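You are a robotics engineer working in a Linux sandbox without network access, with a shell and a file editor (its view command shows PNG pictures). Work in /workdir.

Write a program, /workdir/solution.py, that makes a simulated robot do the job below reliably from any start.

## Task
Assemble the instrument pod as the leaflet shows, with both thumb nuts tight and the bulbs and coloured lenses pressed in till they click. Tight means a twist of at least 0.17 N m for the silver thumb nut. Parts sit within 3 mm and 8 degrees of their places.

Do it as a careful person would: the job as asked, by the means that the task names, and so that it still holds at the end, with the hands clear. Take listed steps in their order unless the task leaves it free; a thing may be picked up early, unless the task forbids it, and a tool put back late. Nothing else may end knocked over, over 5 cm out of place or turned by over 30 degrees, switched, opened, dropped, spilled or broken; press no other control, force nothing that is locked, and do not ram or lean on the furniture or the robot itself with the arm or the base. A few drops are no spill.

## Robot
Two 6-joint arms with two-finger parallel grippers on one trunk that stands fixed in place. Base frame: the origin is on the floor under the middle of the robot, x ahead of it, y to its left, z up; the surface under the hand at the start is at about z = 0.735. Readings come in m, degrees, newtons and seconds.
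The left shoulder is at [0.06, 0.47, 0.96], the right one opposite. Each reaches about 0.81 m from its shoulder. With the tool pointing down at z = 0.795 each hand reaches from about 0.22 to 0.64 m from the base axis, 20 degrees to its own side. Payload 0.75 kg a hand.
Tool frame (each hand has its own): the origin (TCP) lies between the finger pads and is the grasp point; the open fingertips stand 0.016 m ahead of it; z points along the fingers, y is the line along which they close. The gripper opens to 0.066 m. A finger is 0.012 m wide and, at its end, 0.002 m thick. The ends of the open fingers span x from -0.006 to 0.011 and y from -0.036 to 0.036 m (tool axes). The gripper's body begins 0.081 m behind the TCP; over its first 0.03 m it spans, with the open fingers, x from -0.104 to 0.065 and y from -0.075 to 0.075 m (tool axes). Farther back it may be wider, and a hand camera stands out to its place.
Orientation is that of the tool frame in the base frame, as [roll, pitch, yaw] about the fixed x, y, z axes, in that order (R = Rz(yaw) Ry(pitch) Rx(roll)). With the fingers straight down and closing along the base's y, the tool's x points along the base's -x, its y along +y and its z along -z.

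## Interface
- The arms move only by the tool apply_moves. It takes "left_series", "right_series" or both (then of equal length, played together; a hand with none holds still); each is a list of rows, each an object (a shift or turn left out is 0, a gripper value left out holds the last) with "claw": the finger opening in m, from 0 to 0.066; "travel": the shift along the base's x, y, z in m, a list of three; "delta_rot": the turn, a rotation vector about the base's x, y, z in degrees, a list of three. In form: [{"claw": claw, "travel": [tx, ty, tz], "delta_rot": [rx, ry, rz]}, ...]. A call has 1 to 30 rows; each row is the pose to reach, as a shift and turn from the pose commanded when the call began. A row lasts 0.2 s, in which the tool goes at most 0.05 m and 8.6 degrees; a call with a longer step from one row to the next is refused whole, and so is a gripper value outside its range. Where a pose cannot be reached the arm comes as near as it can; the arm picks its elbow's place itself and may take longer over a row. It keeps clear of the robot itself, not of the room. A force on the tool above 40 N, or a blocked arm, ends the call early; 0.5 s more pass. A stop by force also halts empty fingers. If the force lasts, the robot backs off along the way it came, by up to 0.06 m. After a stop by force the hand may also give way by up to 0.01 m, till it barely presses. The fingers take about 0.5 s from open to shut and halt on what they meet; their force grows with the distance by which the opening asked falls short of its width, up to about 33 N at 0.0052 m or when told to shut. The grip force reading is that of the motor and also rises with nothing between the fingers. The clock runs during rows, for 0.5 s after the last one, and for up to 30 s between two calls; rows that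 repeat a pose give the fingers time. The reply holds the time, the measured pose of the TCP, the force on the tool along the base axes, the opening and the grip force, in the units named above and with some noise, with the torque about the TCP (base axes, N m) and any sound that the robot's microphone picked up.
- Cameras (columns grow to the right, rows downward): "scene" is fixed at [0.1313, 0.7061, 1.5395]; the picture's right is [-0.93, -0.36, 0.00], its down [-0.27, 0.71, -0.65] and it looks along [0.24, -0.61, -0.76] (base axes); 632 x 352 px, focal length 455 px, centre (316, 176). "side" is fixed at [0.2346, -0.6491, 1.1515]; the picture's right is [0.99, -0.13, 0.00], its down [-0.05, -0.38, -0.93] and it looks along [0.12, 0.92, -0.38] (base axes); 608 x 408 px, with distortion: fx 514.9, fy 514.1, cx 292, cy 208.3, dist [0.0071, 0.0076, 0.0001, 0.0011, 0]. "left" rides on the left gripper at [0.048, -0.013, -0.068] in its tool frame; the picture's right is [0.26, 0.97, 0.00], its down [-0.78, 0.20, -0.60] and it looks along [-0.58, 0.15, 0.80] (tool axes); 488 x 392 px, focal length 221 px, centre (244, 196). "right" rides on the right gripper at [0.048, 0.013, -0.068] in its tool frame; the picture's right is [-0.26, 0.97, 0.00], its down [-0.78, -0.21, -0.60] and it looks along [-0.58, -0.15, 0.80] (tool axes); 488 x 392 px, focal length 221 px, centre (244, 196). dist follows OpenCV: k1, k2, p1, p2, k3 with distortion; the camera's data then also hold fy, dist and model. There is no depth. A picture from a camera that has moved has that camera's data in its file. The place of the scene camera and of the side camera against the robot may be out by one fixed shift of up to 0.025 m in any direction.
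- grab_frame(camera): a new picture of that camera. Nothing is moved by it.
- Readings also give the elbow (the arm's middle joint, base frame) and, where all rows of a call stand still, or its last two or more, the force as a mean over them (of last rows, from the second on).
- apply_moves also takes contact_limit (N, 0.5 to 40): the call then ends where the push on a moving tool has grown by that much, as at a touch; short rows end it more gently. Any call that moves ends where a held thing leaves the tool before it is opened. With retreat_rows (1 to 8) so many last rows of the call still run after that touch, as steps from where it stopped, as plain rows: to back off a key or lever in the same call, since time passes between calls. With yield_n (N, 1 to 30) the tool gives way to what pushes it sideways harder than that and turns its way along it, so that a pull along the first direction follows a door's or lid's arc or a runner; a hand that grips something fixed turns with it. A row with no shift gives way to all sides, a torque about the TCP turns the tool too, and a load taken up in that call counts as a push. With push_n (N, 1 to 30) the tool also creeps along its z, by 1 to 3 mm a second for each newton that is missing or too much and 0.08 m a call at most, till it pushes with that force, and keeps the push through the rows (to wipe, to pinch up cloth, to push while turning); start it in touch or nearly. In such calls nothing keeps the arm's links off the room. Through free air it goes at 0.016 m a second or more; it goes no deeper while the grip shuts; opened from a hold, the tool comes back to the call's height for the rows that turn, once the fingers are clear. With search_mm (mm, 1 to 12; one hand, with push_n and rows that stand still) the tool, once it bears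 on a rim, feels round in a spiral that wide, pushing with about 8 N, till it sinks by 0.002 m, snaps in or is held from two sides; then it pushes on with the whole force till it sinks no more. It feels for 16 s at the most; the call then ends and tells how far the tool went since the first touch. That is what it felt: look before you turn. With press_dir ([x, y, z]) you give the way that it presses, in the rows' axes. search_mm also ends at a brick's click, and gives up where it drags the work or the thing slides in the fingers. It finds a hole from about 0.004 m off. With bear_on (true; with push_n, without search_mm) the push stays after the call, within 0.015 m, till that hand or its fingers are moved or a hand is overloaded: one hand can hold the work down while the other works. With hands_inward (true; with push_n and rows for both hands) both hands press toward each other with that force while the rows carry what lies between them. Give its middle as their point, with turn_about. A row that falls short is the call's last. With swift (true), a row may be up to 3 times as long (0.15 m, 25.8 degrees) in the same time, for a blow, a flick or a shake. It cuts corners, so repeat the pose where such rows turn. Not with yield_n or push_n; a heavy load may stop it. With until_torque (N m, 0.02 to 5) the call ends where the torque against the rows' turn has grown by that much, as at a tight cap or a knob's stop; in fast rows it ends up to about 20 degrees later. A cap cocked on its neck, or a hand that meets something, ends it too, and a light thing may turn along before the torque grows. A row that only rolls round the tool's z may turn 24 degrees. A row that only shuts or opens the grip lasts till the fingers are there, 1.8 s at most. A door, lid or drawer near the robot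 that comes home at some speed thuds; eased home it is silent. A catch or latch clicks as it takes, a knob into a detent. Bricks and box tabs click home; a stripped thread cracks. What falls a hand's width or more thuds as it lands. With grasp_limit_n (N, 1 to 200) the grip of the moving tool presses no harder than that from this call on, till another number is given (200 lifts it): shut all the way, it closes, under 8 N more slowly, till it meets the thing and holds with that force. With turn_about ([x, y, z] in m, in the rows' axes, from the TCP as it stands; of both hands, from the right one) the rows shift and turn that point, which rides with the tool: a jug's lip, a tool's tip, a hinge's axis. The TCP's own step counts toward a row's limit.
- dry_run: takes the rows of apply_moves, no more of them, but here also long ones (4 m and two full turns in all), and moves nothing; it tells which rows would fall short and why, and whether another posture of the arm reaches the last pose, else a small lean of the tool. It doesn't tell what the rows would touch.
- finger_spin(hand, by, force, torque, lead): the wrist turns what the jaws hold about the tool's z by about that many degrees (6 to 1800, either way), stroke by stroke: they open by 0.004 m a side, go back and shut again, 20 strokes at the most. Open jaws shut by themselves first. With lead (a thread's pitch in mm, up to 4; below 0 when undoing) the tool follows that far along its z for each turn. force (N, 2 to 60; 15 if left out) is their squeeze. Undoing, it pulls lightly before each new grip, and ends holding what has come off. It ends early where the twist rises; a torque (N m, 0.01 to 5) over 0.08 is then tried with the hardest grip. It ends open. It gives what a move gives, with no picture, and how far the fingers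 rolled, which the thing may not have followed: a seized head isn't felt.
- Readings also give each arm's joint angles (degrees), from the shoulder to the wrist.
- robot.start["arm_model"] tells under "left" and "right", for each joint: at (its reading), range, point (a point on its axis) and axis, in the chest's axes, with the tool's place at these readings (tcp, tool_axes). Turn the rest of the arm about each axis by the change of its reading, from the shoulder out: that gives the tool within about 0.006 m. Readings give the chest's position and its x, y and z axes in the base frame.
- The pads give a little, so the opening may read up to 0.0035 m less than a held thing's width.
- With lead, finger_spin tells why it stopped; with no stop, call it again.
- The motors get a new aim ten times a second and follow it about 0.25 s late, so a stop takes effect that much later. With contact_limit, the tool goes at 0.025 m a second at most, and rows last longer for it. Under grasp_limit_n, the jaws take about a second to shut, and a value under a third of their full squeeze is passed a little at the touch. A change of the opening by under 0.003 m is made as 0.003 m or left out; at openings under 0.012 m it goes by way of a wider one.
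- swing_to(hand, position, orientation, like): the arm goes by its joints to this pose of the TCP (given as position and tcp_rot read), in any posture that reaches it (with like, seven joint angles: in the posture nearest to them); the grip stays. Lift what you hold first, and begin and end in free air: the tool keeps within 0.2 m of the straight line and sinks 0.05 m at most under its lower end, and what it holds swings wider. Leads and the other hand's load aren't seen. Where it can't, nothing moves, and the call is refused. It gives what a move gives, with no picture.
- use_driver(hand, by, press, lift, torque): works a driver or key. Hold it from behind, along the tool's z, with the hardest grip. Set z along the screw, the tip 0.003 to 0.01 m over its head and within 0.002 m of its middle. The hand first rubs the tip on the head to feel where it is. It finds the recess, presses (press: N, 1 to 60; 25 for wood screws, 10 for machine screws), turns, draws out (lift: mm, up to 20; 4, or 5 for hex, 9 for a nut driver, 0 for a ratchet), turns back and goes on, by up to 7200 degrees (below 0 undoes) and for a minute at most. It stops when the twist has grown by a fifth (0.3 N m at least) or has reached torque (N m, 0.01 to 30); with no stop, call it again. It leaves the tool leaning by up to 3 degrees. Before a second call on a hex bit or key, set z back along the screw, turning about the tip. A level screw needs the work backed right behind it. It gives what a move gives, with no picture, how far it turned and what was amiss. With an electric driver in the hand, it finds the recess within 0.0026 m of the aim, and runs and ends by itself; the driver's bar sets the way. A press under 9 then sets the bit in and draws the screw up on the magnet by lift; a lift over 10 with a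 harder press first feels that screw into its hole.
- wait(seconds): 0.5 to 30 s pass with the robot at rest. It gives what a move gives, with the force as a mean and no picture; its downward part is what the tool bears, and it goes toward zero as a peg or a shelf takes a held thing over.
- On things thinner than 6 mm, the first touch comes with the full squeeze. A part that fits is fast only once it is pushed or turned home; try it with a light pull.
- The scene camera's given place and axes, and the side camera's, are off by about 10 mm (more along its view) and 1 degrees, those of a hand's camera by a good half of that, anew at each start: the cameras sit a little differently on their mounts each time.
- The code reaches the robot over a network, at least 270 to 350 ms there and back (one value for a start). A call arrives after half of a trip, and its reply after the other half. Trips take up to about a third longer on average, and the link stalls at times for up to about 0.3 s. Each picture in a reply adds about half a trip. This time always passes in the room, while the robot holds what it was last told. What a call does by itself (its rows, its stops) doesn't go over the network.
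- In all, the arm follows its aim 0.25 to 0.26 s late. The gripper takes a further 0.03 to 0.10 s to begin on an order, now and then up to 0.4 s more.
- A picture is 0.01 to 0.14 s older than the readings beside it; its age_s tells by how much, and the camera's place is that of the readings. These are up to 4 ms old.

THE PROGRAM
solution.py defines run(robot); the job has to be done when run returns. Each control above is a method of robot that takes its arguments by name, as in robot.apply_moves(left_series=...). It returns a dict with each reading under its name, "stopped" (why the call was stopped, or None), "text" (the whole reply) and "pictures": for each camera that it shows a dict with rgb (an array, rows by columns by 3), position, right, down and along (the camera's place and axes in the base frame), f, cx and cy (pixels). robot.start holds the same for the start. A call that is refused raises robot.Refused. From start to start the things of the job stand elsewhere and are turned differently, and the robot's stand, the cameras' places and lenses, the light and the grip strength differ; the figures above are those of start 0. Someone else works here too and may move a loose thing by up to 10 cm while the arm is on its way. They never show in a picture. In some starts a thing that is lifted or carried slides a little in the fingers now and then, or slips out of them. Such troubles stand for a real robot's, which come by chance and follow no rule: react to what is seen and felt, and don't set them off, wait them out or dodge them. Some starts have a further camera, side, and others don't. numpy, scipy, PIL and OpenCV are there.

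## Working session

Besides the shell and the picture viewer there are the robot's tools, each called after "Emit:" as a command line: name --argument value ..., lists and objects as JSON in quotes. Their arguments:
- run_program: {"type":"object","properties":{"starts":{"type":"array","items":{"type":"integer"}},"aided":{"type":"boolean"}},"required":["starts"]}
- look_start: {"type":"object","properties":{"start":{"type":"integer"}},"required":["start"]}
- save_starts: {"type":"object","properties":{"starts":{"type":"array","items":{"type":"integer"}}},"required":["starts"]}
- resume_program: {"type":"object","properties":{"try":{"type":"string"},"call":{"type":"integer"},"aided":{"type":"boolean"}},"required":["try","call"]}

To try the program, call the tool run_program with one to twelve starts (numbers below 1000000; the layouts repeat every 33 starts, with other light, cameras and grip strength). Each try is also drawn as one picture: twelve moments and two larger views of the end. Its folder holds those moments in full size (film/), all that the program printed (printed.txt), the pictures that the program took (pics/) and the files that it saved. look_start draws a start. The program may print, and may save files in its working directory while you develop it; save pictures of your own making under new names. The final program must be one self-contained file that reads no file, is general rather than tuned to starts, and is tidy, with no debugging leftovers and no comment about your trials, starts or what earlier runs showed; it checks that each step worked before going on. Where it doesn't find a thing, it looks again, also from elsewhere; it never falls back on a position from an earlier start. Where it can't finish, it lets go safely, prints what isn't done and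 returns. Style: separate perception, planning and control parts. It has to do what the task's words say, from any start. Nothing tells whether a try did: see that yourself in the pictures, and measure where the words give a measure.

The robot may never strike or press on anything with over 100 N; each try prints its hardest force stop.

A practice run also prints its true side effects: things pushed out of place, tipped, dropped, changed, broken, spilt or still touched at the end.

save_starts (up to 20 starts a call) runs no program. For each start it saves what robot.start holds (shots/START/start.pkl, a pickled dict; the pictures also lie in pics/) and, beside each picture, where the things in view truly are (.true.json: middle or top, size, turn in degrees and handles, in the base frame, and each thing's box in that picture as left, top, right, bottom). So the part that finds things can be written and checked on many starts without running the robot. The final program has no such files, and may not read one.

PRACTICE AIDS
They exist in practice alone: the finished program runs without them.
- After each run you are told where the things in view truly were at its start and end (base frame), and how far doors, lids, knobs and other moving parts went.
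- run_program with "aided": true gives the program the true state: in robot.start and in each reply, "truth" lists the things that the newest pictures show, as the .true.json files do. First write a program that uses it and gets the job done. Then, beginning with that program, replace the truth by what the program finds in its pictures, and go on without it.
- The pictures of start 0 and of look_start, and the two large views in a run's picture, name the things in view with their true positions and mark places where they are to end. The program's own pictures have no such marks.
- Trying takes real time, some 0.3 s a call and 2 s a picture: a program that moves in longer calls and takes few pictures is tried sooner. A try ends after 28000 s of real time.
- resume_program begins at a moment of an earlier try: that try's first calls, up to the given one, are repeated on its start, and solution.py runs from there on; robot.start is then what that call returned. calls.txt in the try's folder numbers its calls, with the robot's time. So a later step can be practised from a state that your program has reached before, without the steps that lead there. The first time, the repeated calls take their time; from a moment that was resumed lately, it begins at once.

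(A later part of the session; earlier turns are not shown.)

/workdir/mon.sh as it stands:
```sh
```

Emit:
run_program --starts '[0,5,7,8,10,26,32,28,11,24,1,9]' --aided true

```text
start 0: the program ran to its end; ended at 1186 s after 606 calls; force stops 0; side effects: none; picture: runs/020_start0/film.png
truly, at the start (base frame, m): black pod back middle [0.393, 0.125, 0.77], turned -91.0 degrees; speedometer middle [0.461, 0.448, 0.757], turned -1.0 degrees; fuel gauge middle [0.459, 0.367, 0.762], turned 37.0 degrees; teal pod fascia middle [0.51, 0.122, 0.759], turned -91.0 degrees; small panel bulb middle [0.281, 0.174, 0.751], turned -34.0 degrees; small panel bulb middle [0.306, 0.325, 0.751], turned -104.0 degrees; small panel bulb middle [0.29, 0.072, 0.751], turned -144.0 degrees; silver thumb nut middle [0.505, -0.04, 0.751], turned 147.0 degrees; silver thumb nut middle [0.525, -0.14, 0.751], turned 96.0 degrees; green warning lens middle [0.287, -0.117, 0.751], turned 159.0 degrees; blue warning lens middle [0.427, -0.079, 0.751], turned 65.0 degrees; red warning lens middle [0.567, -0.011, 0.741], turned -28.0 degrees; pod parts board middle [0.413, 0.124, 0.745], turned -91.0 degrees
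truly, at the end (base frame, m): black pod back middle [0.397, 0.148, 0.77], turned -114.0 degrees; speedometer middle [0.461, 0.45, 0.757], turned -1.0 degrees; fuel gauge middle [0.459, 0.367, 0.762], turned 37.0 degrees; teal pod fascia middle [0.397, 0.149, 0.778], turned -114.0 degrees; small panel bulb middle [0.281, 0.174, 0.751], turned -34.0 degrees; small panel bulb middle [0.306, 0.325, 0.751], turned -105.0 degrees; small panel bulb middle [0.29, 0.072, 0.751], turned -144.0 degrees; silver thumb nut middle [0.436, 0.235, 0.789], turned 13.0 degrees; silver thumb nut middle [0.358, 0.062, 0.789], turned 53.0 degrees; green warning lens middle [0.416, 0.131, 0.794], turned -145.0 degrees; blue warning lens middle [0.393, 0.141, 0.794], turned -144.0 degrees; red warning lens middle [0.371, 0.152, 0.794], turned 95.0 degrees; red patch lead middle [0.564, -0.495, 0.737]; yellow patch lead middle [0.564, -0.365, 0.737]

start 5: the program ran to its end; ended at 1069 s after 581 calls; force stops 0; side effects: none; picture: runs/020_start5/film.png
truly, at the start (base frame, m): black pod back middle [0.475, 0.182, 0.77], turned -88.0 degrees; speedometer middle [0.478, 0.418, 0.762], turned 173.0 degrees; fuel gauge middle [0.586, 0.348, 0.762], turned 16.0 degrees; teal pod fascia middle [0.592, 0.186, 0.759], turned -88.0 degrees; small panel bulb middle [0.36, 0.272, 0.751], turned -98.0 degrees; small panel bulb middle [0.357, 0.394, 0.751], turned 164.0 degrees; small panel bulb middle [0.373, 0.095, 0.751], turned 129.0 degrees; silver thumb nut middle [0.543, 0.04, 0.751], turned 146.0 degrees; silver thumb nut middle [0.59, -0.102, 0.751], turned -164.0 degrees; green warning lens middle [0.394, 0.032, 0.751], turned 98.0 degrees; blue warning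 lens middle [0.319, 0.004, 0.741], turned 178.0 degrees; red warning lens middle [0.503, -0.008, 0.751], turned -142.0 degrees; pod parts board middle [0.495, 0.182, 0.745], turned -88.0 degrees
truly, at the end (base frame, m): black pod back middle [0.474, 0.195, 0.77], turned -96.0 degrees; speedometer middle [0.478, 0.418, 0.762], turned 173.0 degrees; fuel gauge middle [0.586, 0.348, 0.762], turned 16.0 degrees; teal pod fascia middle [0.474, 0.195, 0.778], turned -95.0 degrees; small panel bulb middle [0.36, 0.272, 0.751], turned -99.0 degrees; small panel bulb middle [0.357, 0.394, 0.751], turned 165.0 degrees; small panel bulb middle [0.373, 0.095, 0.751], turned 129.0 degrees; silver thumb nut middle [0.484, 0.289, 0.789], turned 27.0 degrees; silver thumb nut middle [0.595, -0.104, 0.751], turned -162.0 degrees; green warning lens middle [0.498, 0.185, 0.794], turned 113.0 degrees; blue warning lens middle [0.473, 0.187, 0.794], turned -124.0 degrees; red warning lens middle [0.504, -0.009, 0.751], turned -160.0 degrees; red patch lead middle [0.614, -0.445, 0.737]; pod parts board middle [0.495, 0.182, 0.745], turned -88.0 degrees

start 7: the program ran to its end; ended at 1370 s after 664 calls; force stops 0; side effects: none; picture: runs/020_start7/film.png
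truly, at the start (base frame, m): black pod back middle [0.368, 0.108, 0.77], turned -89.0 degrees; speedometer middle [0.413, 0.359, 0.762], turned -113.0 degrees; fuel gauge middle [0.429, 0.431, 0.752], turned 85.0 degrees; teal pod fascia middle [0.485, 0.109, 0.759], turned -89.0 degrees; small panel bulb middle [0.259, 0.395, 0.751], turned -162.0 degrees; small panel bulb middle [0.299, 0.156, 0.751], turned -141.0 degrees; small panel bulb middle [0.258, 0.073, 0.751], turned -105.0 degrees; silver thumb nut middle [0.422, -0.042, 0.751], turned -135.0 degrees; silver thumb nut middle [0.548, -0.086, 0.748], turned 87.0 degrees; green warning lens middle [0.395, -0.143, 0.751], turned -89.0 degrees; blue warning lens middle [0.323, -0.203, 0.741], turned 6.0 degrees; red warning lens middle [0.563, 0.079, 0.741], turned -14.0 degrees; pod parts board middle [0.388, 0.108, 0.745], turned -89.0 degrees; yellow patch lead middle [0.514, -0.365, 0.737]; yellow plug middle [0.609, -0.329, 0.741], turned -90.0 degrees; pod leaflet middle [0.718, 0.156, 0.868], turned -84.0 degrees
truly, at the end (base frame, m): black pod back middle [0.359, 0.137, 0.77], turned -120.0 degrees; speedometer middle [0.413, 0.359, 0.762], turned -113.0 degrees; fuel gauge middle [0.429, 0.431, 0.752], turned 85.0 degrees; teal pod fascia middle [0.359, 0.137, 0.778], turned -121.0 degrees; small panel bulb middle [0.259, 0.395, 0.751], turned 177.0 degrees; small panel bulb middle [0.299, 0.156, 0.751], turned -174.0 degrees; small panel bulb middle [0.258, 0.073, 0.751], turned -136.0 degrees; silver thumb nut middle [0.407, 0.219, 0.789], turned 23.0 degrees; silver thumb nut middle [0.311, 0.055, 0.789], turned 84.0 degrees; green warning lens middle [0.376, 0.117, 0.794], turned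 59.0 degrees; blue warning lens middle [0.355, 0.13, 0.794], turned 61.0 degrees; red warning lens middle [0.333, 0.143, 0.794], turned 90.0 degrees; red patch lead middle [0.514, -0.495, 0.737]; yellow patch lead middle [0.514, -0.365, 0.737]; red plug middle [0.609, -0.459, 0.741], turned -90.0 degrees; yellow plug middle [0.609, -0.401, 0.741], turned -90.0 degrees

start 8: the program ran to its end; ended at 1304 s after 707 calls; force stops 0; side effects: none; picture: runs/020_start8/film.png
truly, at the start (base frame, m): black pod back middle [0.365, 0.12, 0.77], turned -90.0 degrees; speedometer middle [0.449, 0.434, 0.759], turned 17.0 degrees; fuel gauge middle [0.35, 0.384, 0.762], turned 5.0 degrees; teal pod fascia middle [0.482, 0.12, 0.759], turned -90.0 degrees; small panel bulb middle [0.288, 0.277, 0.751], turned 42.0 degrees; small panel bulb middle [0.293, 0.211, 0.751], turned 74.0 degrees; small panel bulb middle [0.273, 0.392, 0.751], turned -42.0 degrees; silver thumb nut middle [0.559, 0.139, 0.741], turned -15.0 degrees; silver thumb nut middle [0.506, -0.121, 0.751], turned 104.0 degrees; green warning lens middle [0.302, -0.086, 0.751], turned 21.0 degrees; blue warning lens middle [0.224, 0.066, 0.744], turned 33.0 degrees; red warning lens middle [0.372, -0.033, 0.751], turned 13.0 degrees; pod parts board middle [0.385, 0.12, 0.745], turned -90.0 degrees; pod leaflet middle [0.719, 0.177, 0.868], turned -89.0 degrees
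truly, at the end (base frame, m): black pod back middle [0.297, 0.176, 0.77], turned -153.0 degrees; speedometer middle [0.449, 0.436, 0.758], turned 17.0 degrees; fuel gauge middle [0.35, 0.383, 0.762], turned 5.0 degrees; teal pod fascia middle [0.296, 0.176, 0.778], turned -153.0 degrees; small panel bulb middle [0.288, 0.277, 0.751], turned 42.0 degrees; small panel bulb middle [0.283, 0.232, 0.751], turned 34.0 degrees; small panel bulb middle [0.273, 0.392, 0.751], turned -42.0 degrees; silver thumb nut middle [0.381, 0.219, 0.789], turned 60.0 degrees; silver thumb nut middle [0.506, -0.12, 0.751], turned 97.0 degrees; green warning lens middle [0.268, -0.133, 0.752], turned 59.0 degrees; blue warning lens middle [0.213, 0.093, 0.741], turned -100.0 degrees; red warning lens middle [0.373, -0.032, 0.752], turned -77.0 degrees; red patch lead middle [0.514, -0.495, 0.737]; yellow patch lead middle [0.514, -0.365, 0.737]; red plug middle [0.609, -0.459, 0.741], turned -90.0 degrees; red plug middle [0.609, -0.531, 0.741], turned -90.0 degrees

start 10: the program ran to its end; ended at 1256 s after 645 calls; force stops 0; side effects: none; picture: runs/020_start10/film.png
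truly, at the start (base frame, m): black pod back middle [0.415, 0.094, 0.77], turned -89.0 degrees; speedometer middle [0.501, 0.39, 0.762], turned 75.0 degrees; fuel gauge middle [0.519, 0.256, 0.762], turned 23.0 degrees; teal pod fascia middle [0.532, 0.096, 0.759], turned -89.0 degrees; small panel bulb middle [0.334, 0.19, 0.751], turned 83.0 degrees; small panel bulb middle [0.309, 0.105, 0.751], turned 98.0 degrees; small panel bulb middle [0.264, 0.143, 0.741], turned 4.0 degrees; silver thumb nut middle [0.59, -0.066, 0.746], turned -14.0 degrees; silver thumb nut middle [0.541, -0.149, 0.751], turned 19.0 degrees; green warning lens middle [0.328, -0.163, 0.751], turned -132.0 degrees; blue warning lens middle [0.335, -0.024, 0.751], turned -132.0 degrees; red warning lens middle [0.434, -0.049, 0.751], turned -121.0 degrees; pod parts board middle [0.435, 0.094, 0.745], turned -89.0 degrees; yellow patch lead middle [0.564, -0.365, 0.737]
truly, at the end (base frame, m): black pod back middle [0.397, 0.119, 0.77], turned -112.0 degrees; speedometer middle [0.501, 0.39, 0.762], turned 75.0 degrees; fuel gauge middle [0.519, 0.256, 0.762], turned 23.0 degrees; teal pod fascia middle [0.397, 0.12, 0.778], turned -113.0 degrees; small panel bulb middle [0.334, 0.19, 0.751], turned 83.0 degrees; small panel bulb middle [0.309, 0.105, 0.751], turned 126.0 degrees; small panel bulb middle [0.264, 0.143, 0.741], turned 4.0 degrees; silver thumb nut middle [0.433, 0.207, 0.789], turned 178.0 degrees; silver thumb nut middle [0.361, 0.031, 0.789], turned -20.0 degrees; green warning lens middle [0.417, 0.103, 0.794], turned -159.0 degrees; blue warning lens middle [0.394, 0.113, 0.794], turned -158.0 degrees; red warning lens middle [0.371, 0.122, 0.794], turned -142.0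 degrees; red patch lead middle [0.564, -0.495, 0.737]; yellow patch lead middle [0.564, -0.365, 0.737]

start 26: the program ran to its end; ended at 1148 s after 611 calls; force stops 0; side effects: none; picture: runs/020_start26/film.png
truly, at the start (base frame, m): black pod back middle [0.407, 0.041, 0.77], turned -91.0 degrees; speedometer middle [0.448, 0.352, 0.759], turned -130.0 degrees; fuel gauge middle [0.44, 0.187, 0.762], turned 98.0 degrees; teal pod fascia middle [0.524, 0.039, 0.759], turned -91.0 degrees; small panel bulb middle [0.31, 0.272, 0.751], turned -164.0 degrees; small panel bulb middle [0.335, 0.12, 0.751], turned 94.0 degrees; small panel bulb middle [0.331, 0.079, 0.751], turned 92.0 degrees; silver thumb nut middle [0.608, -0.006, 0.741], turned -24.0 degrees; silver thumb nut middle [0.495, -0.236, 0.751], turned 133.0 degrees; green warning lens middle [0.426, -0.201, 0.751], turned 65.0 degrees; blue warning lens middle [0.283, -0.087, 0.751], turned -111.0 degrees; red warning lens middle [0.411, -0.134, 0.751], turned -166.0 degrees; pod parts board middle [0.427, 0.041, 0.745], turned -91.0 degrees
truly, at the end (base frame, m): black pod back middle [0.303, 0.157, 0.77], turned 147.0 degrees; speedometer middle [0.449, 0.354, 0.759], turned -129.0 degrees; fuel gauge middle [0.44, 0.187, 0.762], turned 98.0 degrees; teal pod fascia middle [0.304, 0.157, 0.778], turned 146.0 degrees; small panel bulb middle [0.311, 0.272, 0.751], turned -78.0 degrees; small panel bulb middle [0.329, 0.209, 0.751], turned -33.0 degrees; small panel bulb middle [0.304, 0.221, 0.751], turned 64.0 degrees; silver thumb nut middle [0.383, 0.105, 0.789], turned 177.0 degrees; silver thumb nut middle [0.498, -0.234, 0.751], turned 133.0 degrees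; green warning lens middle [0.333, -0.232, 0.752], turned 171.0 degrees; blue warning lens middle [0.249, -0.074, 0.742], turned -15.0 degrees; red warning lens middle [0.304, -0.179, 0.752], turned 29.0 degrees; yellow patch lead middle [0.564, -0.465, 0.737]; red patch lead middle [0.564, -0.595, 0.737]; orange work shirt middle [0.639, 0.545, 0.781], its own corners (two of the hem, then the upper outer ends) [[0.599, 0.585, 0.737], [0.533, 0.51, 0.737], [0.655, 0.485, 0.736], [0.563, 0.651, 0.736]], the middle of its top edge [0.64, 0.547, 0.737], 12% lying open

start 32: the program ran to its end; ended at 1412 s after 771 calls; force stops 0; side effects: pod bulb1 on the floor; picture: runs/020_start32/film.png
truly, at the start (base frame, m): black pod back middle [0.415, 0.02, 0.77], turned -90.0 degrees; speedometer middle [0.485, 0.3, 0.762], turned -146.0 degrees; fuel gauge middle [0.594, 0.247, 0.758], turned 153.0 degrees; teal pod fascia middle [0.558, 0.009, 0.759], turned 104.0 degrees; small panel bulb middle [0.319, 0.342, 0.741], turned 142.0 degrees; small panel bulb middle [0.292, 0.284, 0.751], turned -19.0 degrees; small panel bulb middle [0.311, 0.197, 0.751], turned 177.0 degrees; silver thumb nut middle [0.477, -0.139, 0.751], turned 17.0 degrees; silver thumb nut middle [0.641, -0.235, 0.741], turned -6.0 degrees; green warning lens middle [0.334, -0.154, 0.751], turned 74.0 degrees; blue warning lens middle [0.298, -0.224, 0.751], turned -149.0 degrees; red warning lens middle [0.419, -0.136, 0.751], turned -146.0 degrees; pod parts board middle [0.435, 0.02, 0.745], turned -90.0 degrees; yellow patch lead middle [0.564, -0.465, 0.737]; yellow plug middle [0.659, -0.429, 0.741], turned -90.0 degrees; pod leaflet middle [0.783, 0.017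, 0.868], turned -85.0 degrees
truly, at the end (base frame, m): black pod back middle [0.347, 0.138, 0.77], turned 158.0 degrees; speedometer middle [0.485, 0.3, 0.762], turned -146.0 degrees; fuel gauge middle [0.596, 0.247, 0.757], turned 152.0 degrees; teal pod fascia middle [0.347, 0.138, 0.778], turned 159.0 degrees; small panel bulb middle [0.319, 0.342, 0.741], turned 142.0 degrees; small panel bulb middle [0.472, 0.662, 0.006], turned 5.0 degrees; small panel bulb middle [0.316, 0.205, 0.751], turned -123.0 degrees; silver thumb nut middle [0.436, 0.103, 0.789], turned -124.0 degrees; silver thumb nut middle [0.644, -0.235, 0.741], turned -12.0 degrees; green warning lens middle [0.345, -0.157, 0.752], turned -24.0 degrees; blue warning lens middle [0.318, -0.196, 0.752], turned -150.0 degrees; red warning lens middle [0.356, 0.036, 0.751], turned -62.0 degrees; yellow patch lead middle [0.564, -0.465, 0.737]; red patch lead middle [0.564, -0.595, 0.737]; orange work shirt middle [0.639, 0.545, 0.781], its own corners (two of the hem, then the upper outer ends) [[0.599, 0.585, 0.737], [0.533, 0.511, 0.737], [0.655, 0.485, 0.736], [0.563, 0.652, 0.736]], the middle of its top edge [0.64, 0.547, 0.737], 12% lying open

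start 28: the program ran to its end; ended at 533 s after 309 calls; force stops 0; side effects: none; picture: runs/020_start28/film.png
truly, at the start (base frame, m): black pod back middle [0.317, -0.032, 0.77], turned -89.0 degrees; speedometer middle [0.31, 0.152, 0.762], turned -117.0 degrees; fuel gauge middle [0.477, 0.2, 0.762], turned -129.0 degrees; teal pod fascia middle [0.434, -0.03, 0.759], turned -89.0 degrees; small panel bulb middle [0.205, 0.257, 0.751], turned -128.0 degrees; small panel bulb middle [0.206, -0.032, 0.751], turned 37.0 degrees; small panel bulb middle [0.227, 0.078, 0.751], turned -157.0 degrees; silver thumb nut middle [0.35, -0.217, 0.751], turned -175.0 degrees; silver thumb nut middle [0.496, -0.316, 0.746], turned 133.0 degrees; green warning lens middle [0.236, 0.047, 0.751], turned 44.0 degrees; blue warning lens middle [0.26, -0.294, 0.751], turned -22.0 degrees; red warning lens middle [0.388, -0.203, 0.751], turned 18.0 degrees; pod parts board middle [0.337, -0.032, 0.745], turned -89.0 degrees; pod leaflet middle [0.655, 0.045, 0.868], turned -99.0 degrees; yellow patch lead middle [0.464, -0.515, 0.737]; yellow plug middle [0.559, -0.479, 0.741], turned -90.0 degrees
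truly, at the end (base frame, m): black pod back middle [0.315, -0.034, 0.77], turned -89.0 degrees; speedometer middle [0.317, 0.011, 0.766], turned -89.0 degrees; fuel gauge middle [0.318, -0.087, 0.766], turned -90.0 degrees; teal pod fascia middle [0.434, -0.03, 0.759], turned -89.0 degrees; small panel bulb middle [0.205, 0.257, 0.751], turned -128.0 degrees; small panel bulb middle [0.341, -0.041, 0.763], turned -46.0 degrees; small panel bulb middle [0.316, -0.042, 0.763], turned 76.0 degrees; silver thumb nut middle [0.35, -0.217, 0.751], turned -175.0 degrees; silver thumb nut middle [0.496, -0.316, 0.746], turned 134.0 degrees; green warning lens middle [0.236, 0.047, 0.751], turned 44.0 degrees; blue warning lens middle [0.26, -0.294, 0.751], turned -22.0 degrees; red warning lens middle [0.388, -0.203, 0.751], turned 18.0 degrees; orange work shirt middle [0.539, 0.495, 0.781], its own corners (two of the hem, then the upper outer ends) [[0.499, 0.535, 0.737], [0.433, 0.461, 0.737], [0.555, 0.435, 0.736], [0.463, 0.602, 0.736]], the middle of its top edge [0.54, 0.497, 0.737], 12% lying open; yellow patch lead middle [0.464, -0.515, 0.737]; yellow plug middle [0.559, -0.479, 0.741], turned -90.0 degrees; red patch lead middle [0.464, -0.645, 0.737]

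start 11: the program ran to its end; ended at 574 s after 336 calls; force stops 0; side effects: none; picture: runs/020_start11/film.png
truly, at the start (base frame, m): black pod back middle [0.413, 0.145, 0.77], turned -91.0 degrees; speedometer middle [0.434, 0.457, 0.759], turned -176.0 degrees; fuel gauge middle [0.401, 0.36, 0.762], turned -103.0 degrees; teal pod fascia middle [0.53, 0.142, 0.759], turned -91.0 degrees; small panel bulb middle [0.355, 0.457, 0.741], turned 146.0 degrees; small panel bulb middle [0.281, 0.334, 0.741], turned -177.0 degrees; small panel bulb middle [0.332, 0.22, 0.751], turned -112.0 degrees; silver thumb nut middle [0.437, -0.02, 0.751], turned 114.0 degrees; silver thumb nut middle [0.567, -0.105, 0.751], turned -124.0 degrees; green warning lens middle [0.322, -0.007, 0.751], turned 133.0 degrees; blue warning lens middle [0.412, -0.089, 0.751], turned -124.0 degrees; red warning lens middle [0.372, -0.011, 0.751], turned -180.0 degrees; pod parts board middle [0.433, 0.145, 0.745], turned -91.0 degrees; yellow patch lead middle [0.564, -0.315, 0.737]
truly, at the end (base frame, m): black pod back middle [0.409, 0.144, 0.77], turned -92.0 degrees; speedometer middle [0.412, 0.189, 0.766], turned -91.0 degrees; fuel gauge middle [0.408, 0.091, 0.766], turned -91.0 degrees; teal pod fascia middle [0.53, 0.142, 0.759], turned -91.0 degrees; small panel bulb middle [0.384, 0.137, 0.763], turned 72.0 degrees; small panel bulb middle [0.409, 0.136, 0.763], turned -44.0 degrees; small panel bulb middle [0.434, 0.135, 0.763], turned -151.0 degrees; silver thumb nut middle [0.437, -0.02, 0.751], turned 114.0 degrees; silver thumb nut middle [0.567, -0.105, 0.751], turned -124.0 degrees; green warning lens middle [0.322, -0.007,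 0.752], turned 54.0 degrees; blue warning lens middle [0.412, -0.089, 0.752], turned 154.0 degrees; red warning lens middle [0.372, -0.011, 0.752], turned -99.0 degrees; red patch lead middle [0.564, -0.445, 0.737]; yellow patch lead middle [0.564, -0.315, 0.737]; pod parts board middle [0.433, 0.144, 0.745], turned -91.0 degrees

start 24: the program ran to its end; ended at 268 s after 140 calls; force stops 0; side effects: none; picture: runs/020_start24/film.png
truly, at the start (base frame, m): black pod back middle [0.308, 0.086, 0.77], turned -87.0 degrees; speedometer middle [0.397, 0.269, 0.762], turned -175.0 degrees; fuel gauge middle [0.474, 0.365, 0.757], turned 176.0 degrees; teal pod fascia middle [0.425, 0.092, 0.759], turned -87.0 degrees; small panel bulb middle [0.203, 0.135, 0.751], turned 25.0 degrees; small panel bulb middle [0.209, 0.174, 0.751], turned 28.0 degrees; small panel bulb middle [0.227, 0.396, 0.741], turned -124.0 degrees; silver thumb nut middle [0.476, -0.113, 0.751], turned -40.0 degrees; silver thumb nut middle [0.461, -0.193, 0.751], turned 104.0 degrees; green warning lens middle [0.271, -0.255, 0.741], turned -119.0 degrees; blue warning lens middle [0.233, -0.112, 0.751], turned 16.0 degrees; red warning lens middle [0.433, -0.06, 0.751], turned 147.0 degrees; pod parts board middle [0.328, 0.087, 0.745], turned -87.0 degrees; orange work shirt middle [0.539, 0.595, 0.781], its own corners (two of the hem, then the upper outer ends) [[0.499, 0.635, 0.737], [0.433, 0.561, 0.737], [0.555, 0.535, 0.736], [0.463, 0.702, 0.736]], the middle of its top edge [0.54, 0.597, 0.737], 12% lying open; pod leaflet middle [0.639, 0.016, 0.868], turned -94.0 degrees
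truly, at the end (base frame, m): black pod back middle [0.309, 0.085, 0.77], turned -87.0 degrees; speedometer middle [0.308, 0.13, 0.766], turned -86.0 degrees; fuel gauge middle [0.474, 0.365, 0.757], turned 176.0 degrees; teal pod fascia middle [0.425, 0.092, 0.759], turned -87.0 degrees; small panel bulb middle [0.203, 0.135, 0.751], turned 25.0 degrees; small panel bulb middle [0.209, 0.174, 0.751], turned 28.0 degrees; small panel bulb middle [0.227, 0.396, 0.741], turned -124.0 degrees; silver thumb nut middle [0.476, -0.113, 0.751], turned -40.0 degrees; silver thumb nut middle [0.461, -0.193, 0.751], turned 104.0 degrees; green warning lens middle [0.271, -0.255, 0.741], turned -119.0 degrees; blue warning lens middle [0.233, -0.112, 0.751], turned 16.0 degrees; red warning lens middle [0.433, -0.06, 0.751], turned 147.0 degrees; yellow patch lead middle [0.464, -0.415, 0.737]; red patch lead middle [0.464, -0.545, 0.737]; orange work shirt middle [0.539, 0.595, 0.781], its own corners (two of the hem, then the upper outer ends) [[0.499, 0.635, 0.737], [0.433, 0.561, 0.737], [0.555, 0.535, 0.736], [0.463, 0.702, 0.736]], the middle of its top edge [0.54, 0.597, 0.737], 12% lying open; yellow plug middle [0.559, -0.451, 0.741], turned -90.0 degrees

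start 1: the program ran to its end; ended at 728 s after 459 calls; force stops 0; side effects: none; picture: runs/020_start1/film.png
truly, at the start (base frame, m): black pod back middle [0.365, -0.03, 0.77], turned -90.0 degrees; speedometer middle [0.31, 0.314, 0.752], turned 131.0 degrees; fuel gauge middle [0.498, 0.202, 0.762], turned 6.0 degrees; teal pod fascia middle [0.482, -0.03, 0.759], turned -90.0 degrees; small panel bulb middle [0.224, 0.059, 0.741], turned -92.0 degrees; small panel bulb middle [0.209, 0.168, 0.741], turned -2.0 degrees; small panel bulb middle [0.292, 0.049, 0.751], turned -21.0 degrees; silver thumb nut middle [0.544, -0.199, 0.741], turned -9.0 degrees; silver thumb nut middle [0.523, -0.27, 0.751], turned -78.0 degrees; green warning lens middle [0.277, -0.183, 0.751], turned -171.0 degrees; blue warning lens middle [0.357, -0.341, 0.741], turned 102.0 degrees; red warning lens middle [0.481, -0.215, 0.751], turned 66.0 degrees; pod parts board middle [0.385, -0.03, 0.745], turned -90.0 degrees; pod leaflet middle [0.72, -0.096, 0.868], turned -85.0 degrees; yellow patch lead middle [0.514, -0.515, 0.737]; yellow plug middle [0.609, -0.479, 0.741], turned -90.0 degrees
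truly, at the end (base frame, m): black pod back middle [0.362, -0.03, 0.77], turned -90.0 degrees; speedometer middle [0.364, 0.015, 0.766], turned -91.0 degrees; fuel gauge middle [0.364, -0.082, 0.766], turned -90.0 degrees; teal pod fascia middle [0.482, -0.03, 0.759], turned -90.0 degrees; small panel bulb middle [0.362, -0.038, 0.763], turned -31.0 degrees; small panel bulb middle [0.209, 0.168, 0.741], turned -2.0 degrees; small panel bulb middle [0.387, -0.038, 0.763], turned 179.0 degrees; silver thumb nut middle [0.544, -0.199, 0.741], turned -9.0 degrees; silver thumb nut middle [0.523, -0.27, 0.751], turned -78.0 degrees; green warning lens middle [0.277, -0.183, 0.751], turned -171.0 degrees; blue warning lens middle [0.357, -0.341, 0.741], turned 102.0 degrees; red warning lens middle [0.481, -0.215, 0.751], turned 66.0 degrees; yellow patch lead middle [0.514, -0.515, 0.737]; orange work shirt middle [0.589, 0.495, 0.781], its own corners (two of the hem, then the upper outer ends) [[0.549, 0.535, 0.737], [0.483, 0.461, 0.737], [0.605, 0.435, 0.736], [0.513, 0.602, 0.736]], the middle of its top edge [0.59, 0.497, 0.737], 12% lying open; red patch lead middle [0.514, -0.645, 0.737]; yellow plug middle [0.609, -0.479, 0.741], turned -90.0 degrees

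start 9: the program ran to its end; ended at 644 s after 376 calls; force stops 0; side effects: none; picture: runs/020_start9/film.png
truly, at the start (base frame, m): black pod back middle [0.415, -0.08, 0.77], turned -90.0 degrees; speedometer middle [0.433, 0.191, 0.762], turned 13.0 degrees; fuel gauge middle [0.535, 0.104, 0.762], turned 76.0 degrees; teal pod fascia middle [0.532, -0.08, 0.759], turned -90.0 degrees; small panel bulb middle [0.293, -0.018, 0.751], turned -121.0 degrees; small panel bulb middle [0.321, 0.05, 0.751], turned -56.0 degrees; small panel bulb middle [0.336, 0.229, 0.741], turned -153.0 degrees; silver thumb nut middle [0.432, -0.26, 0.751], turned -110.0 degrees; silver thumb nut middle [0.547, -0.294, 0.751], turned 102.0 degrees; green warning lens middle [0.296, -0.276, 0.751], turned -141.0 degrees; blue warning lens middle [0.484, -0.353, 0.751], turned -16.0 degrees; red warning lens middle [0.495, -0.254, 0.751], turned 83.0 degrees; pod parts board middle [0.435, -0.08, 0.745], turned -90.0 degrees; pod leaflet middle [0.755, -0.03, 0.868], turned -108.0 degrees
truly, at the end (base frame, m): black pod back middle [0.408, -0.083, 0.77], turned -90.0 degrees; speedometer middle [0.41, -0.038, 0.766], turned -90.0 degrees; fuel gauge middle [0.409, -0.136, 0.766], turned -90.0 degrees; teal pod fascia middle [0.511, -0.101, 0.759], turned -91.0 degrees; small panel bulb middle [0.433, -0.091, 0.763], turned 165.0 degrees; small panel bulb middle [0.408, -0.091, 0.763], turned -164.0 degrees; small panel bulb middle [0.383, -0.091, 0.763], turned 165.0 degrees; silver thumb nut middle [0.432, -0.26, 0.751], turned -110.0 degrees; silver thumb nut middle [0.547, -0.294, 0.751], turned 102.0 degrees; green warning lens middle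 [0.296, -0.276, 0.752], turned -64.0 degrees; blue warning lens middle [0.484, -0.353, 0.752], turned 16.0 degrees; red warning lens middle [0.495, -0.254, 0.752], turned 12.0 degrees; yellow patch lead middle [0.564, -0.565, 0.737]; orange work shirt middle [0.639, 0.445, 0.781], its own corners (two of the hem, then the upper outer ends) [[0.599, 0.485, 0.737], [0.533, 0.41, 0.737], [0.655, 0.385, 0.736], [0.563, 0.551, 0.736]], the middle of its top edge [0.64, 0.447, 0.737], 12% lying open
```

```bash
cd /workdir; pkill -f mon.sh; awk 'NR%4==1' v/mon.txt | cut -c1-120 | head -20; for s in 0 5 7 8 10 26 32 28 11 24 1 9; do echo "== $s $(grep END runs/020_start$s/log.txt)"; grep -E "PRINT|GAVE|Traceback|Error" runs/020_start$s/log.txt | sed 's/^\[[0-9]* [0-9]*s\] //' | cut -c1-150 | sort | uniq -c | sort -rn | head -7; done
```

```text
02:14:01 0.54 349  1.0 18728 python3.13 0.2 13868 process_api 0.2 0 kdamond.0 
02:22:02 3.14 1589 17.2 151892 python3.13 13.6 145240 python3.13 12.8 140384 python3.13 
02:30:02 0.43 1573 11.2 158328 python3.13 9.7 154784 python3.13 9.2 157884 python3.13 
02:38:02 0.16 1168  3.7 182572 python3.13 3.6 170584 python3.13 3.5 164580 python3.13 
02:46:02 0.20 1173  3.9 165060 python3.13 3.8 141532 python3.13 3.8 187736 python3.13 
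02:54:03 0.14 697  2.4 169796 python3.13 2.3 155280 python3.13 2.0 161728 python3.13 
03:02:03 0.08 357  1.0 18728 python3.13 0.4 0 kdamond.0 0.3 14992 process_api 
03:10:03 0.00 299  1.0 18728 python3.13 0.4 0 kdamond.0 0.3 13904 process_api 
== 0 [606 1186s] END cpu 66 wall 2650 mem 226 fitted 6
      1 PRINT Trying again: the right camera's pictures did not match the board
      1 PRINT Trying again: the fingers missed the thumb nut
      1 GAVE UP 7 the pod has moved
== 5 [576 1069s] END cpu 82 wall 1897 mem 227 fitted 4
      2 PRINT Trying again: the pod was not found
      2 PRINT Trying again: the fingers did not shut on the red lens as they should
      1 PRINT Trying again: the fingers slipped off the thumb nut
      1 GAVE UP 7 the pod was not found
      1 GAVE UP 6 the pod was not found
      1 GAVE UP 10 the fingers did not shut on the red lens as they should
== 7 [664 1370s] END cpu 77 wall 2770 mem 224 fitted 6
      2 PRINT Trying again: the fingers slipped off the thumb nut
      1 PRINT Trying again: the right camera's pictures did not match the board
      1 GAVE UP 7 the fingers slipped off the thumb nut
      1 GAVE UP 6 the pod has moved
== 8 [702 1304s] END cpu 90 wall 2138 mem 221 fitted 2
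      6 PRINT Trying again: the pod was not found
      1 PRINT Trying again: the right arm fell short: stopped in row 4 (right hand): the held thing left the tool; the commanded pose is now the measured one
      1 PRINT Trying again: the fingers slipped off the thumb nut
      1 PRINT Trying again: the fingers did not shut on the blue lens as they should
      1 PRINT Trying again: the blue lens was not where it had been
      1 GAVE UP 9 the blue lens was not where it had been
      1 GAVE UP 8 the pod was not found
== 10 [645 1256s] END cpu 70 wall 2684 mem 225 fitted 6
      2 PRINT Trying again: the fingers slipped off the thumb nut
      1 GAVE UP 7 the fingers slipped off the thumb nut
      1 GAVE UP 6 the pod has moved
== 26 [609 1147s] END cpu 83 wall 1975 mem 225 fitted 2
      4 PRINT Trying again: the pod was not found
      1 PRINT Trying again: the red lens was not where it had been
      1 PRINT Trying again: the red lens has moved
      1 PRINT Trying again: the left arm cannot reach that far
      1 PRINT Trying again: the fingers slipped off the thumb nut
      1 PRINT Trying again: the fingers did not shut on the green lens as they should
      1 GAVE UP 9 the blue lens was not where it had been
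== 32 [754 1412s] END cpu 81 wall 2170 mem 224 fitted 2
      7 PRINT Trying again: the pod was not found
      1 PRINT Trying again: the right arm was stopped on its way: stopped (right hand): the held thing left the tool; the commanded pose is now the measured o
      1 PRINT Trying again: the fingers slipped off the thumb nut
      1 GAVE UP 9 the pod was not found
      1 GAVE UP 8 the pod was not found
      1 GAVE UP 7 the pod was not found
      1 GAVE UP 6 the pod was not found
== 28 [306 532s] END cpu 89 wall 939 mem 224 fitted 4
      2 PRINT Trying again: the bulb was not where it had been
      1 PRINT Trying again: the right arm was stopped on its way
      1 GAVE UP 2 the bulb was not where it had been
== 11 [335 574s] END cpu 84 wall 923 mem 222 fitted 5
== 24 [139 267s] END cpu 82 wall 508 mem 228 fitted 1
      5 PRINT Trying again: the left arm was stopped on its way: stopped (left hand): the arm was blocked (hand on the robot's body); the commanded pose is no
      2 PRINT Trying again: the fuel gauge has moved
      1 PRINT Trying again: the left arm was stopped on its way
      1 GAVE UP 4 the fuel gauge has moved
      1 GAVE UP 2 the left arm was stopped on its way: stopped (left hand): the arm was blocked (hand on the robot's body); the commanded pose is now the meas
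      1 GAVE UP 1 the left arm was stopped on its way: stopped (left hand): the arm was blocked (hand on the robot's body); the commanded pose is now the meas
      1 GAVE UP 0 the left arm was stopped on its way: stopped (left hand): the arm was blocked (hand on the robot's body); the commanded pose is now the meas
== 1 [459 728s] END cpu 121 wall 1137 mem 224 fitted 4
      2 PRINT Trying again: the bulb was not where it had been
      1 GAVE UP 2 no bulb was found
== 9 [372 644s] END cpu 72 wall 1089 mem 222 fitted 5
      1 PRINT Trying again: the bulb was not where it had been
```

```bash
cd /workdir
grep -A42 TEAM runs/020_start7/log.txt | head -44 | cut -c1-175
```

```text
[140 230s] TEAM 0 0 108 [-24 -90 40]
[145 237s]   pod 0.72/58 [1.0 0.3 -0.5 0.2 -0.0 0.6]
[148 244s]   push 7 [-0.7 -0.3 0.3 -0.2 -0.0 0.1] [-2 -2 6]
[150 245s]   pod 0.89/34 [1.2 -1.3 -0.1 0.1 0.0 0.3]
[153 251s]   settle [-0.5 0.5 0.3 0.1 0.1 -0.2]
[156 264s]   NUT until 0.12 through from 148 hand -59.4 z 58.9 tq [-0.23 -0.21 0.06] w 23.2 [-1 1 0] | yaw -2 z 49 pod 0 [1 -2]
[159 274s]   settle [0.5 -0.3 0.1 -0.1 -0.0 -0.1]
[162 287s]   NUT until 0.12 through from 148 hand -59.5 z 58.8 tq [0.00 -0.22 0.06] w 23.6 [2 0 -1] | yaw 143 z 48 pod 0 [1 -2]
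[165 297s]   settle [-0.5 0.3 0.3 0.0 0.2 -0.1]
[168 312s]   NUT until 0.12 through from 148 hand -59.6 z 58.8 tq [-0.18 -0.24 -0.08] w 23.6 [-3 2 -1] | yaw -68 z 48 pod 0 [1 -2]
[172 324s]   settle [0.9 -0.9 0.4 -0.2 -0.2 -0.0]
[175 336s]   NUT until 0.12 through from 148 hand -59.2 z 58.8 tq [-0.11 -0.14 0.11] w 23.9 [-1 1 0] | yaw 77 z 47 pod 0 [1 -2]
[178 346s]   settle [-0.5 0.2 0.1 -0.1 0.1 -0.0]
[181 358s]   NUT until 0.12 through from 148 hand -59.4 z 58.6 tq [-0.10 -0.02 0.05] w 23.2 [3 -2 0] | yaw -138 z 47 pod 0 [3 -3]
[184 369s]   settle [0.4 -0.5 0.4 -0.2 -0.1 -0.1]
[187 382s]   NUT until 0.12 through from 148 hand -59.5 z 58.9 tq [-0.16 -0.09 0.04] w 23.6 [2 -0 0] | yaw 6 z 46 pod 0 [2 -2]
[190 393s]   settle [0.6 0.5 -0.1 -0.0 0.0 -0.0]
[193 403s]   NUT until 0.12 through from 148 hand -59.7 z 58.9 tq [0.10 0.13 0.00] w 23.2 [-1 0 0] | yaw 150 z 46 pod 1 [-0 -2]
[196 414s]   settle [0.3 0.4 0.1 -0.3 0.1 0.0]
[199 426s]   NUT until 0.12 through from 148 hand -59.4 z 58.3 tq [-0.09 0.04 -0.01] w 23.6 [3 -2 1] | yaw -65 z 45 pod 0 [2 -2]
[202 436s]   settle [-0.2 -0.4 0.3 0.0 -0.0 -0.1]
[205 449s]   NUT until 0.12 through from 148 hand -59.2 z 58.8 tq [-0.23 -0.23 0.11] w 23.6 [-0 1 0] | yaw 80 z 44 pod 0 [2 -2]
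[210 463s]   settle [0.4 -0.3 0.3 -0.0 0.0 0.0]
[212 475s]    > apply_moves stopped in row 29 (left hand): the torque grew by the amount asked; the commanded pose is now the measured one stopped in row 29 (left hand): the t
[213 475s]   NUT until 0.12 STOP from 148 hand -59.3 z 58.9 tq [-0.14 -0.12 0.03] w 23.2 [-1 1 -0] | yaw -136 z 44 pod 1 [-0 -2]
[219 490s]   settle [1.0 -0.1 0.6 -0.3 -0.0 -0.1]
[222 503s]   NUT until 0.30 through from 154 hand 102.7 z 59.4 tq [0.20 0.07 0.11] w 23.6 [4 -4 2] | yaw -172 z 44 pod -5 [-4 -3]
[225 509s]   settle [0.7 -0.3 0.7 -0.1 0.0 0.1]
[227 512s]    > apply_moves stopped in row 3 (left hand): the torque grew by the amount asked; the commanded pose is now the measured one stopped in row 3 (left hand): the tor
[228 512s]   NUT until 0.12 STOP from 148 hand 149.8 z 59.7 tq [-0.19 -0.23 -0.22] w 23.2 [-2 1 -0] | yaw -176 z 44 pod -2 [-2 -3]
[233 520s]   settle [-0.2 0.2 -0.4 -0.1 0.0 -0.2]
[236 532s]   NUT until 0.30 through from 154 hand 102.8 z 58.7 tq [-0.04 -0.09 0.22] w 23.6 [1 -2 -0] | yaw 143 z 43 pod -5 [-4 -3]
[239 538s]   settle [0.3 -0.9 1.1 -0.1 -0.1 -0.1]
[241 541s]    > apply_moves stopped in row 3 (left hand): the torque grew by the amount asked; the commanded pose is now the measured one stopped in row 3 (left hand): the tor
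[242 541s]   NUT until 0.12 STOP from 148 hand 150.4 z 60.0 tq [-0.17 -0.13 -0.18] w 23.6 [-2 1 1] | yaw 143 z 44 pod -1 [-0 -2]
[246 547s]   settle [0.1 -0.7 -0.1 -0.1 -0.1 0.1]
[248 557s]    > apply_moves stopped in row 23 (left hand): the held thing left the tool; the commanded pose is now the measured one stopped in row 23 (left hand): the held thi
[249 557s]   NUT until 0.30 STOP from 154 hand 111.1 z 59.3 tq [-0.09 -0.06 0.11] w 0.0 [-1 1 -2] | yaw 141 z 44 pod -13 [3 14]
[253 564s]   FAILED in tighten the fingers slipped off the thumb nut
[253 564s] PRINT Trying again: the fingers slipped off the thumb nut
[253 564s] TEAM 0 0 108 [-20 -91 40]
[259 573s]   pod 0.17/10 [-6.3 14.8 0.8 -0.1 0.0 -5.3]
[262 578s]   pod 0.79/107 [0.4 0.2 -2.8 0.2 -0.1 -1.0]
[263 580s]   FAILED in tighten the pod has moved
```

```bash
cd /workdir && for s in 0 5 8 10 26 32; do echo == $s; grep -E "TEAM|NUT|PRINT" runs/020_start$s/log.txt | grep -B3 -m1 -E "slipped|missed" | cut -c1-150;  grep -E "TEAM" runs/020_start$s/log.txt | head -3; done
```

```text
== 0
[402 848s]   NUT until 0.12 through from -159 hand 89.0 z 59.3 tq [0.00 -0.14 -0.05] w 23.7 [-0 2 1] | yaw -167 z 44 pod -7 [-8 2]
[408 859s]   NUT until 0.12 STOP from -159 hand -178.1 z 59.8 tq [0.01 0.04 -0.25] w 23.3 [-2 -1 -0] | yaw 168 z 44 pod -8 [-9 1]
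[415 877s]   NUT until 0.30 through from -153 hand 156.4 z 58.8 tq [0.01 0.01 0.32] w 23.5 [-1 0 -1] | yaw 167 z 44 pod -18 [4 3]
[424 893s] PRINT Trying again: the fingers missed the thumb nut
[135 214s] TEAM 0 0 108 [-19 -88 39]
[275 554s] TEAM 1 15 60 [26 74 38]
[424 893s] TEAM 1 15 60 [27 73 38]
== 5
[218 477s]   NUT until 0.30 through from 169 hand 117.5 z 59.0 tq [-0.01 -0.09 0.23] w 23.6 [-4 1 -0] | yaw 122 z 44 pod -6 [-8 2]
[224 486s]   NUT until 0.12 STOP from 162 hand 167.8 z 59.8 tq [-0.07 -0.06 -0.17] w 23.3 [-1 1 -0] | yaw 122 z 44 pod -3 [-4 2]
[231 496s]   NUT until 0.30 STOP from 169 hand 151.5 z 59.1 tq [-0.04 0.02 0.11] w 0.0 [-2 1 2] | yaw 122 z 44 pod -7 [-0 16]
[235 503s] PRINT Trying again: the fingers slipped off the thumb nut
[137 221s] TEAM 0 0 108 [-19 -91 40]
[235 503s] TEAM 0 0 108 [-18 -91 40]
== 8
[217 484s]   NUT until 0.30 through from 156 hand 105.0 z 59.3 tq [0.20 0.09 0.08] w 23.6 [4 -4 1] | yaw -122 z 44 pod -21 [-31 6]
[223 496s]   NUT until 0.12 STOP from 150 hand 106.4 z 59.1 tq [-0.02 -0.07 -0.18] w 23.6 [0 -0 1] | yaw -132 z 44 pod -61 [-80 50]
[230 512s]   NUT until 0.30 STOP from 156 hand 108.8 z 57.4 tq [0.04 0.06 0.07] w 0.0 [-1 -0 2] | yaw -147 z 44 pod -63 [-68 56]
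[234 520s] PRINT Trying again: the fingers slipped off the thumb nut
[133 226s] TEAM 0 0 108 [20 -87 40]
[234 520s] TEAM 0 0 108 [21 -88 40]
== 10
[231 498s]   NUT until 0.30 through from 158 hand 106.3 z 59.2 tq [0.02 -0.09 0.16] w 23.7 [4 -3 0] | yaw -68 z 44 pod -7 [-6 2]
[238 508s]   NUT until 0.12 STOP from 151 hand 156.4 z 58.5 tq [0.03 -0.02 -0.19] w 23.4 [1 -2 0] | yaw -69 z 44 pod -5 [-8 3]
[245 520s]   NUT until 0.30 STOP from 158 hand 122.2 z 55.4 tq [0.03 -0.09 0.03] w 0.0 [1 -1 1] | yaw -70 z 44 pod -9 [1 7]
[249 527s] PRINT Trying again: the fingers slipped off the thumb nut
[150 245s] TEAM 0 0 108 [-18 -89 39]
[249 527s] TEAM 0 0 108 [-17 -89 39]
[305 605s] TEAM 1 0 108 [-12 90 40]
== 26
[245 538s]   NUT until 0.12 STOP from 147 hand 83.6 z 59.9 tq [-0.10 -0.02 -0.14] w 23.3 [-1 1 0] | yaw 31 z 45 pod 255 [-89 115]
[253 559s]   NUT until 0.30 through from 153 hand 101.7 z 58.6 tq [0.04 0.12 0.15] w 22.9 [5 -6 1] | yaw 30 z 44 pod 251 [-99 121]
[259 569s]   NUT until 0.12 STOP from 147 hand 127.7 z 58.6 tq [-0.04 0.03 -0.03] w 0.0 [-0 0 -1] | yaw 30 z 44 pod 238 [-106 115]
[263 576s] PRINT Trying again: the fingers slipped off the thumb nut
[155 260s] TEAM 0 0 108 [23 -90 40]
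[263 576s] TEAM 0 0 108 [23 -90 40]
== 32
[235 500s]   NUT until 0.12 STOP from 144 hand 147.2 z 59.5 tq [-0.10 -0.02 -0.13] w 23.6 [-1 2 -0] | yaw 90 z 44 pod 0 [-2 0]
[242 520s]   NUT until 0.30 through from 150 hand 98.9 z 57.6 tq [-0.27 -0.10 0.07] w 23.6 [2 -1 0] | yaw 82 z 44 pod -40 [-59 23]
[248 532s]   NUT until 0.12 STOP from 144 hand 65.1 z 56.4 tq [0.03 -0.08 0.05] w 0.0 [-3 3 0] | yaw 78 z 44 pod 248 [-68 118]
[252 539s] PRINT Trying again: the fingers slipped off the thumb nut
[159 258s] TEAM 0 0 108 [20 -89 40]
[252 539s] TEAM 0 0 108 [20 -90 40]
```

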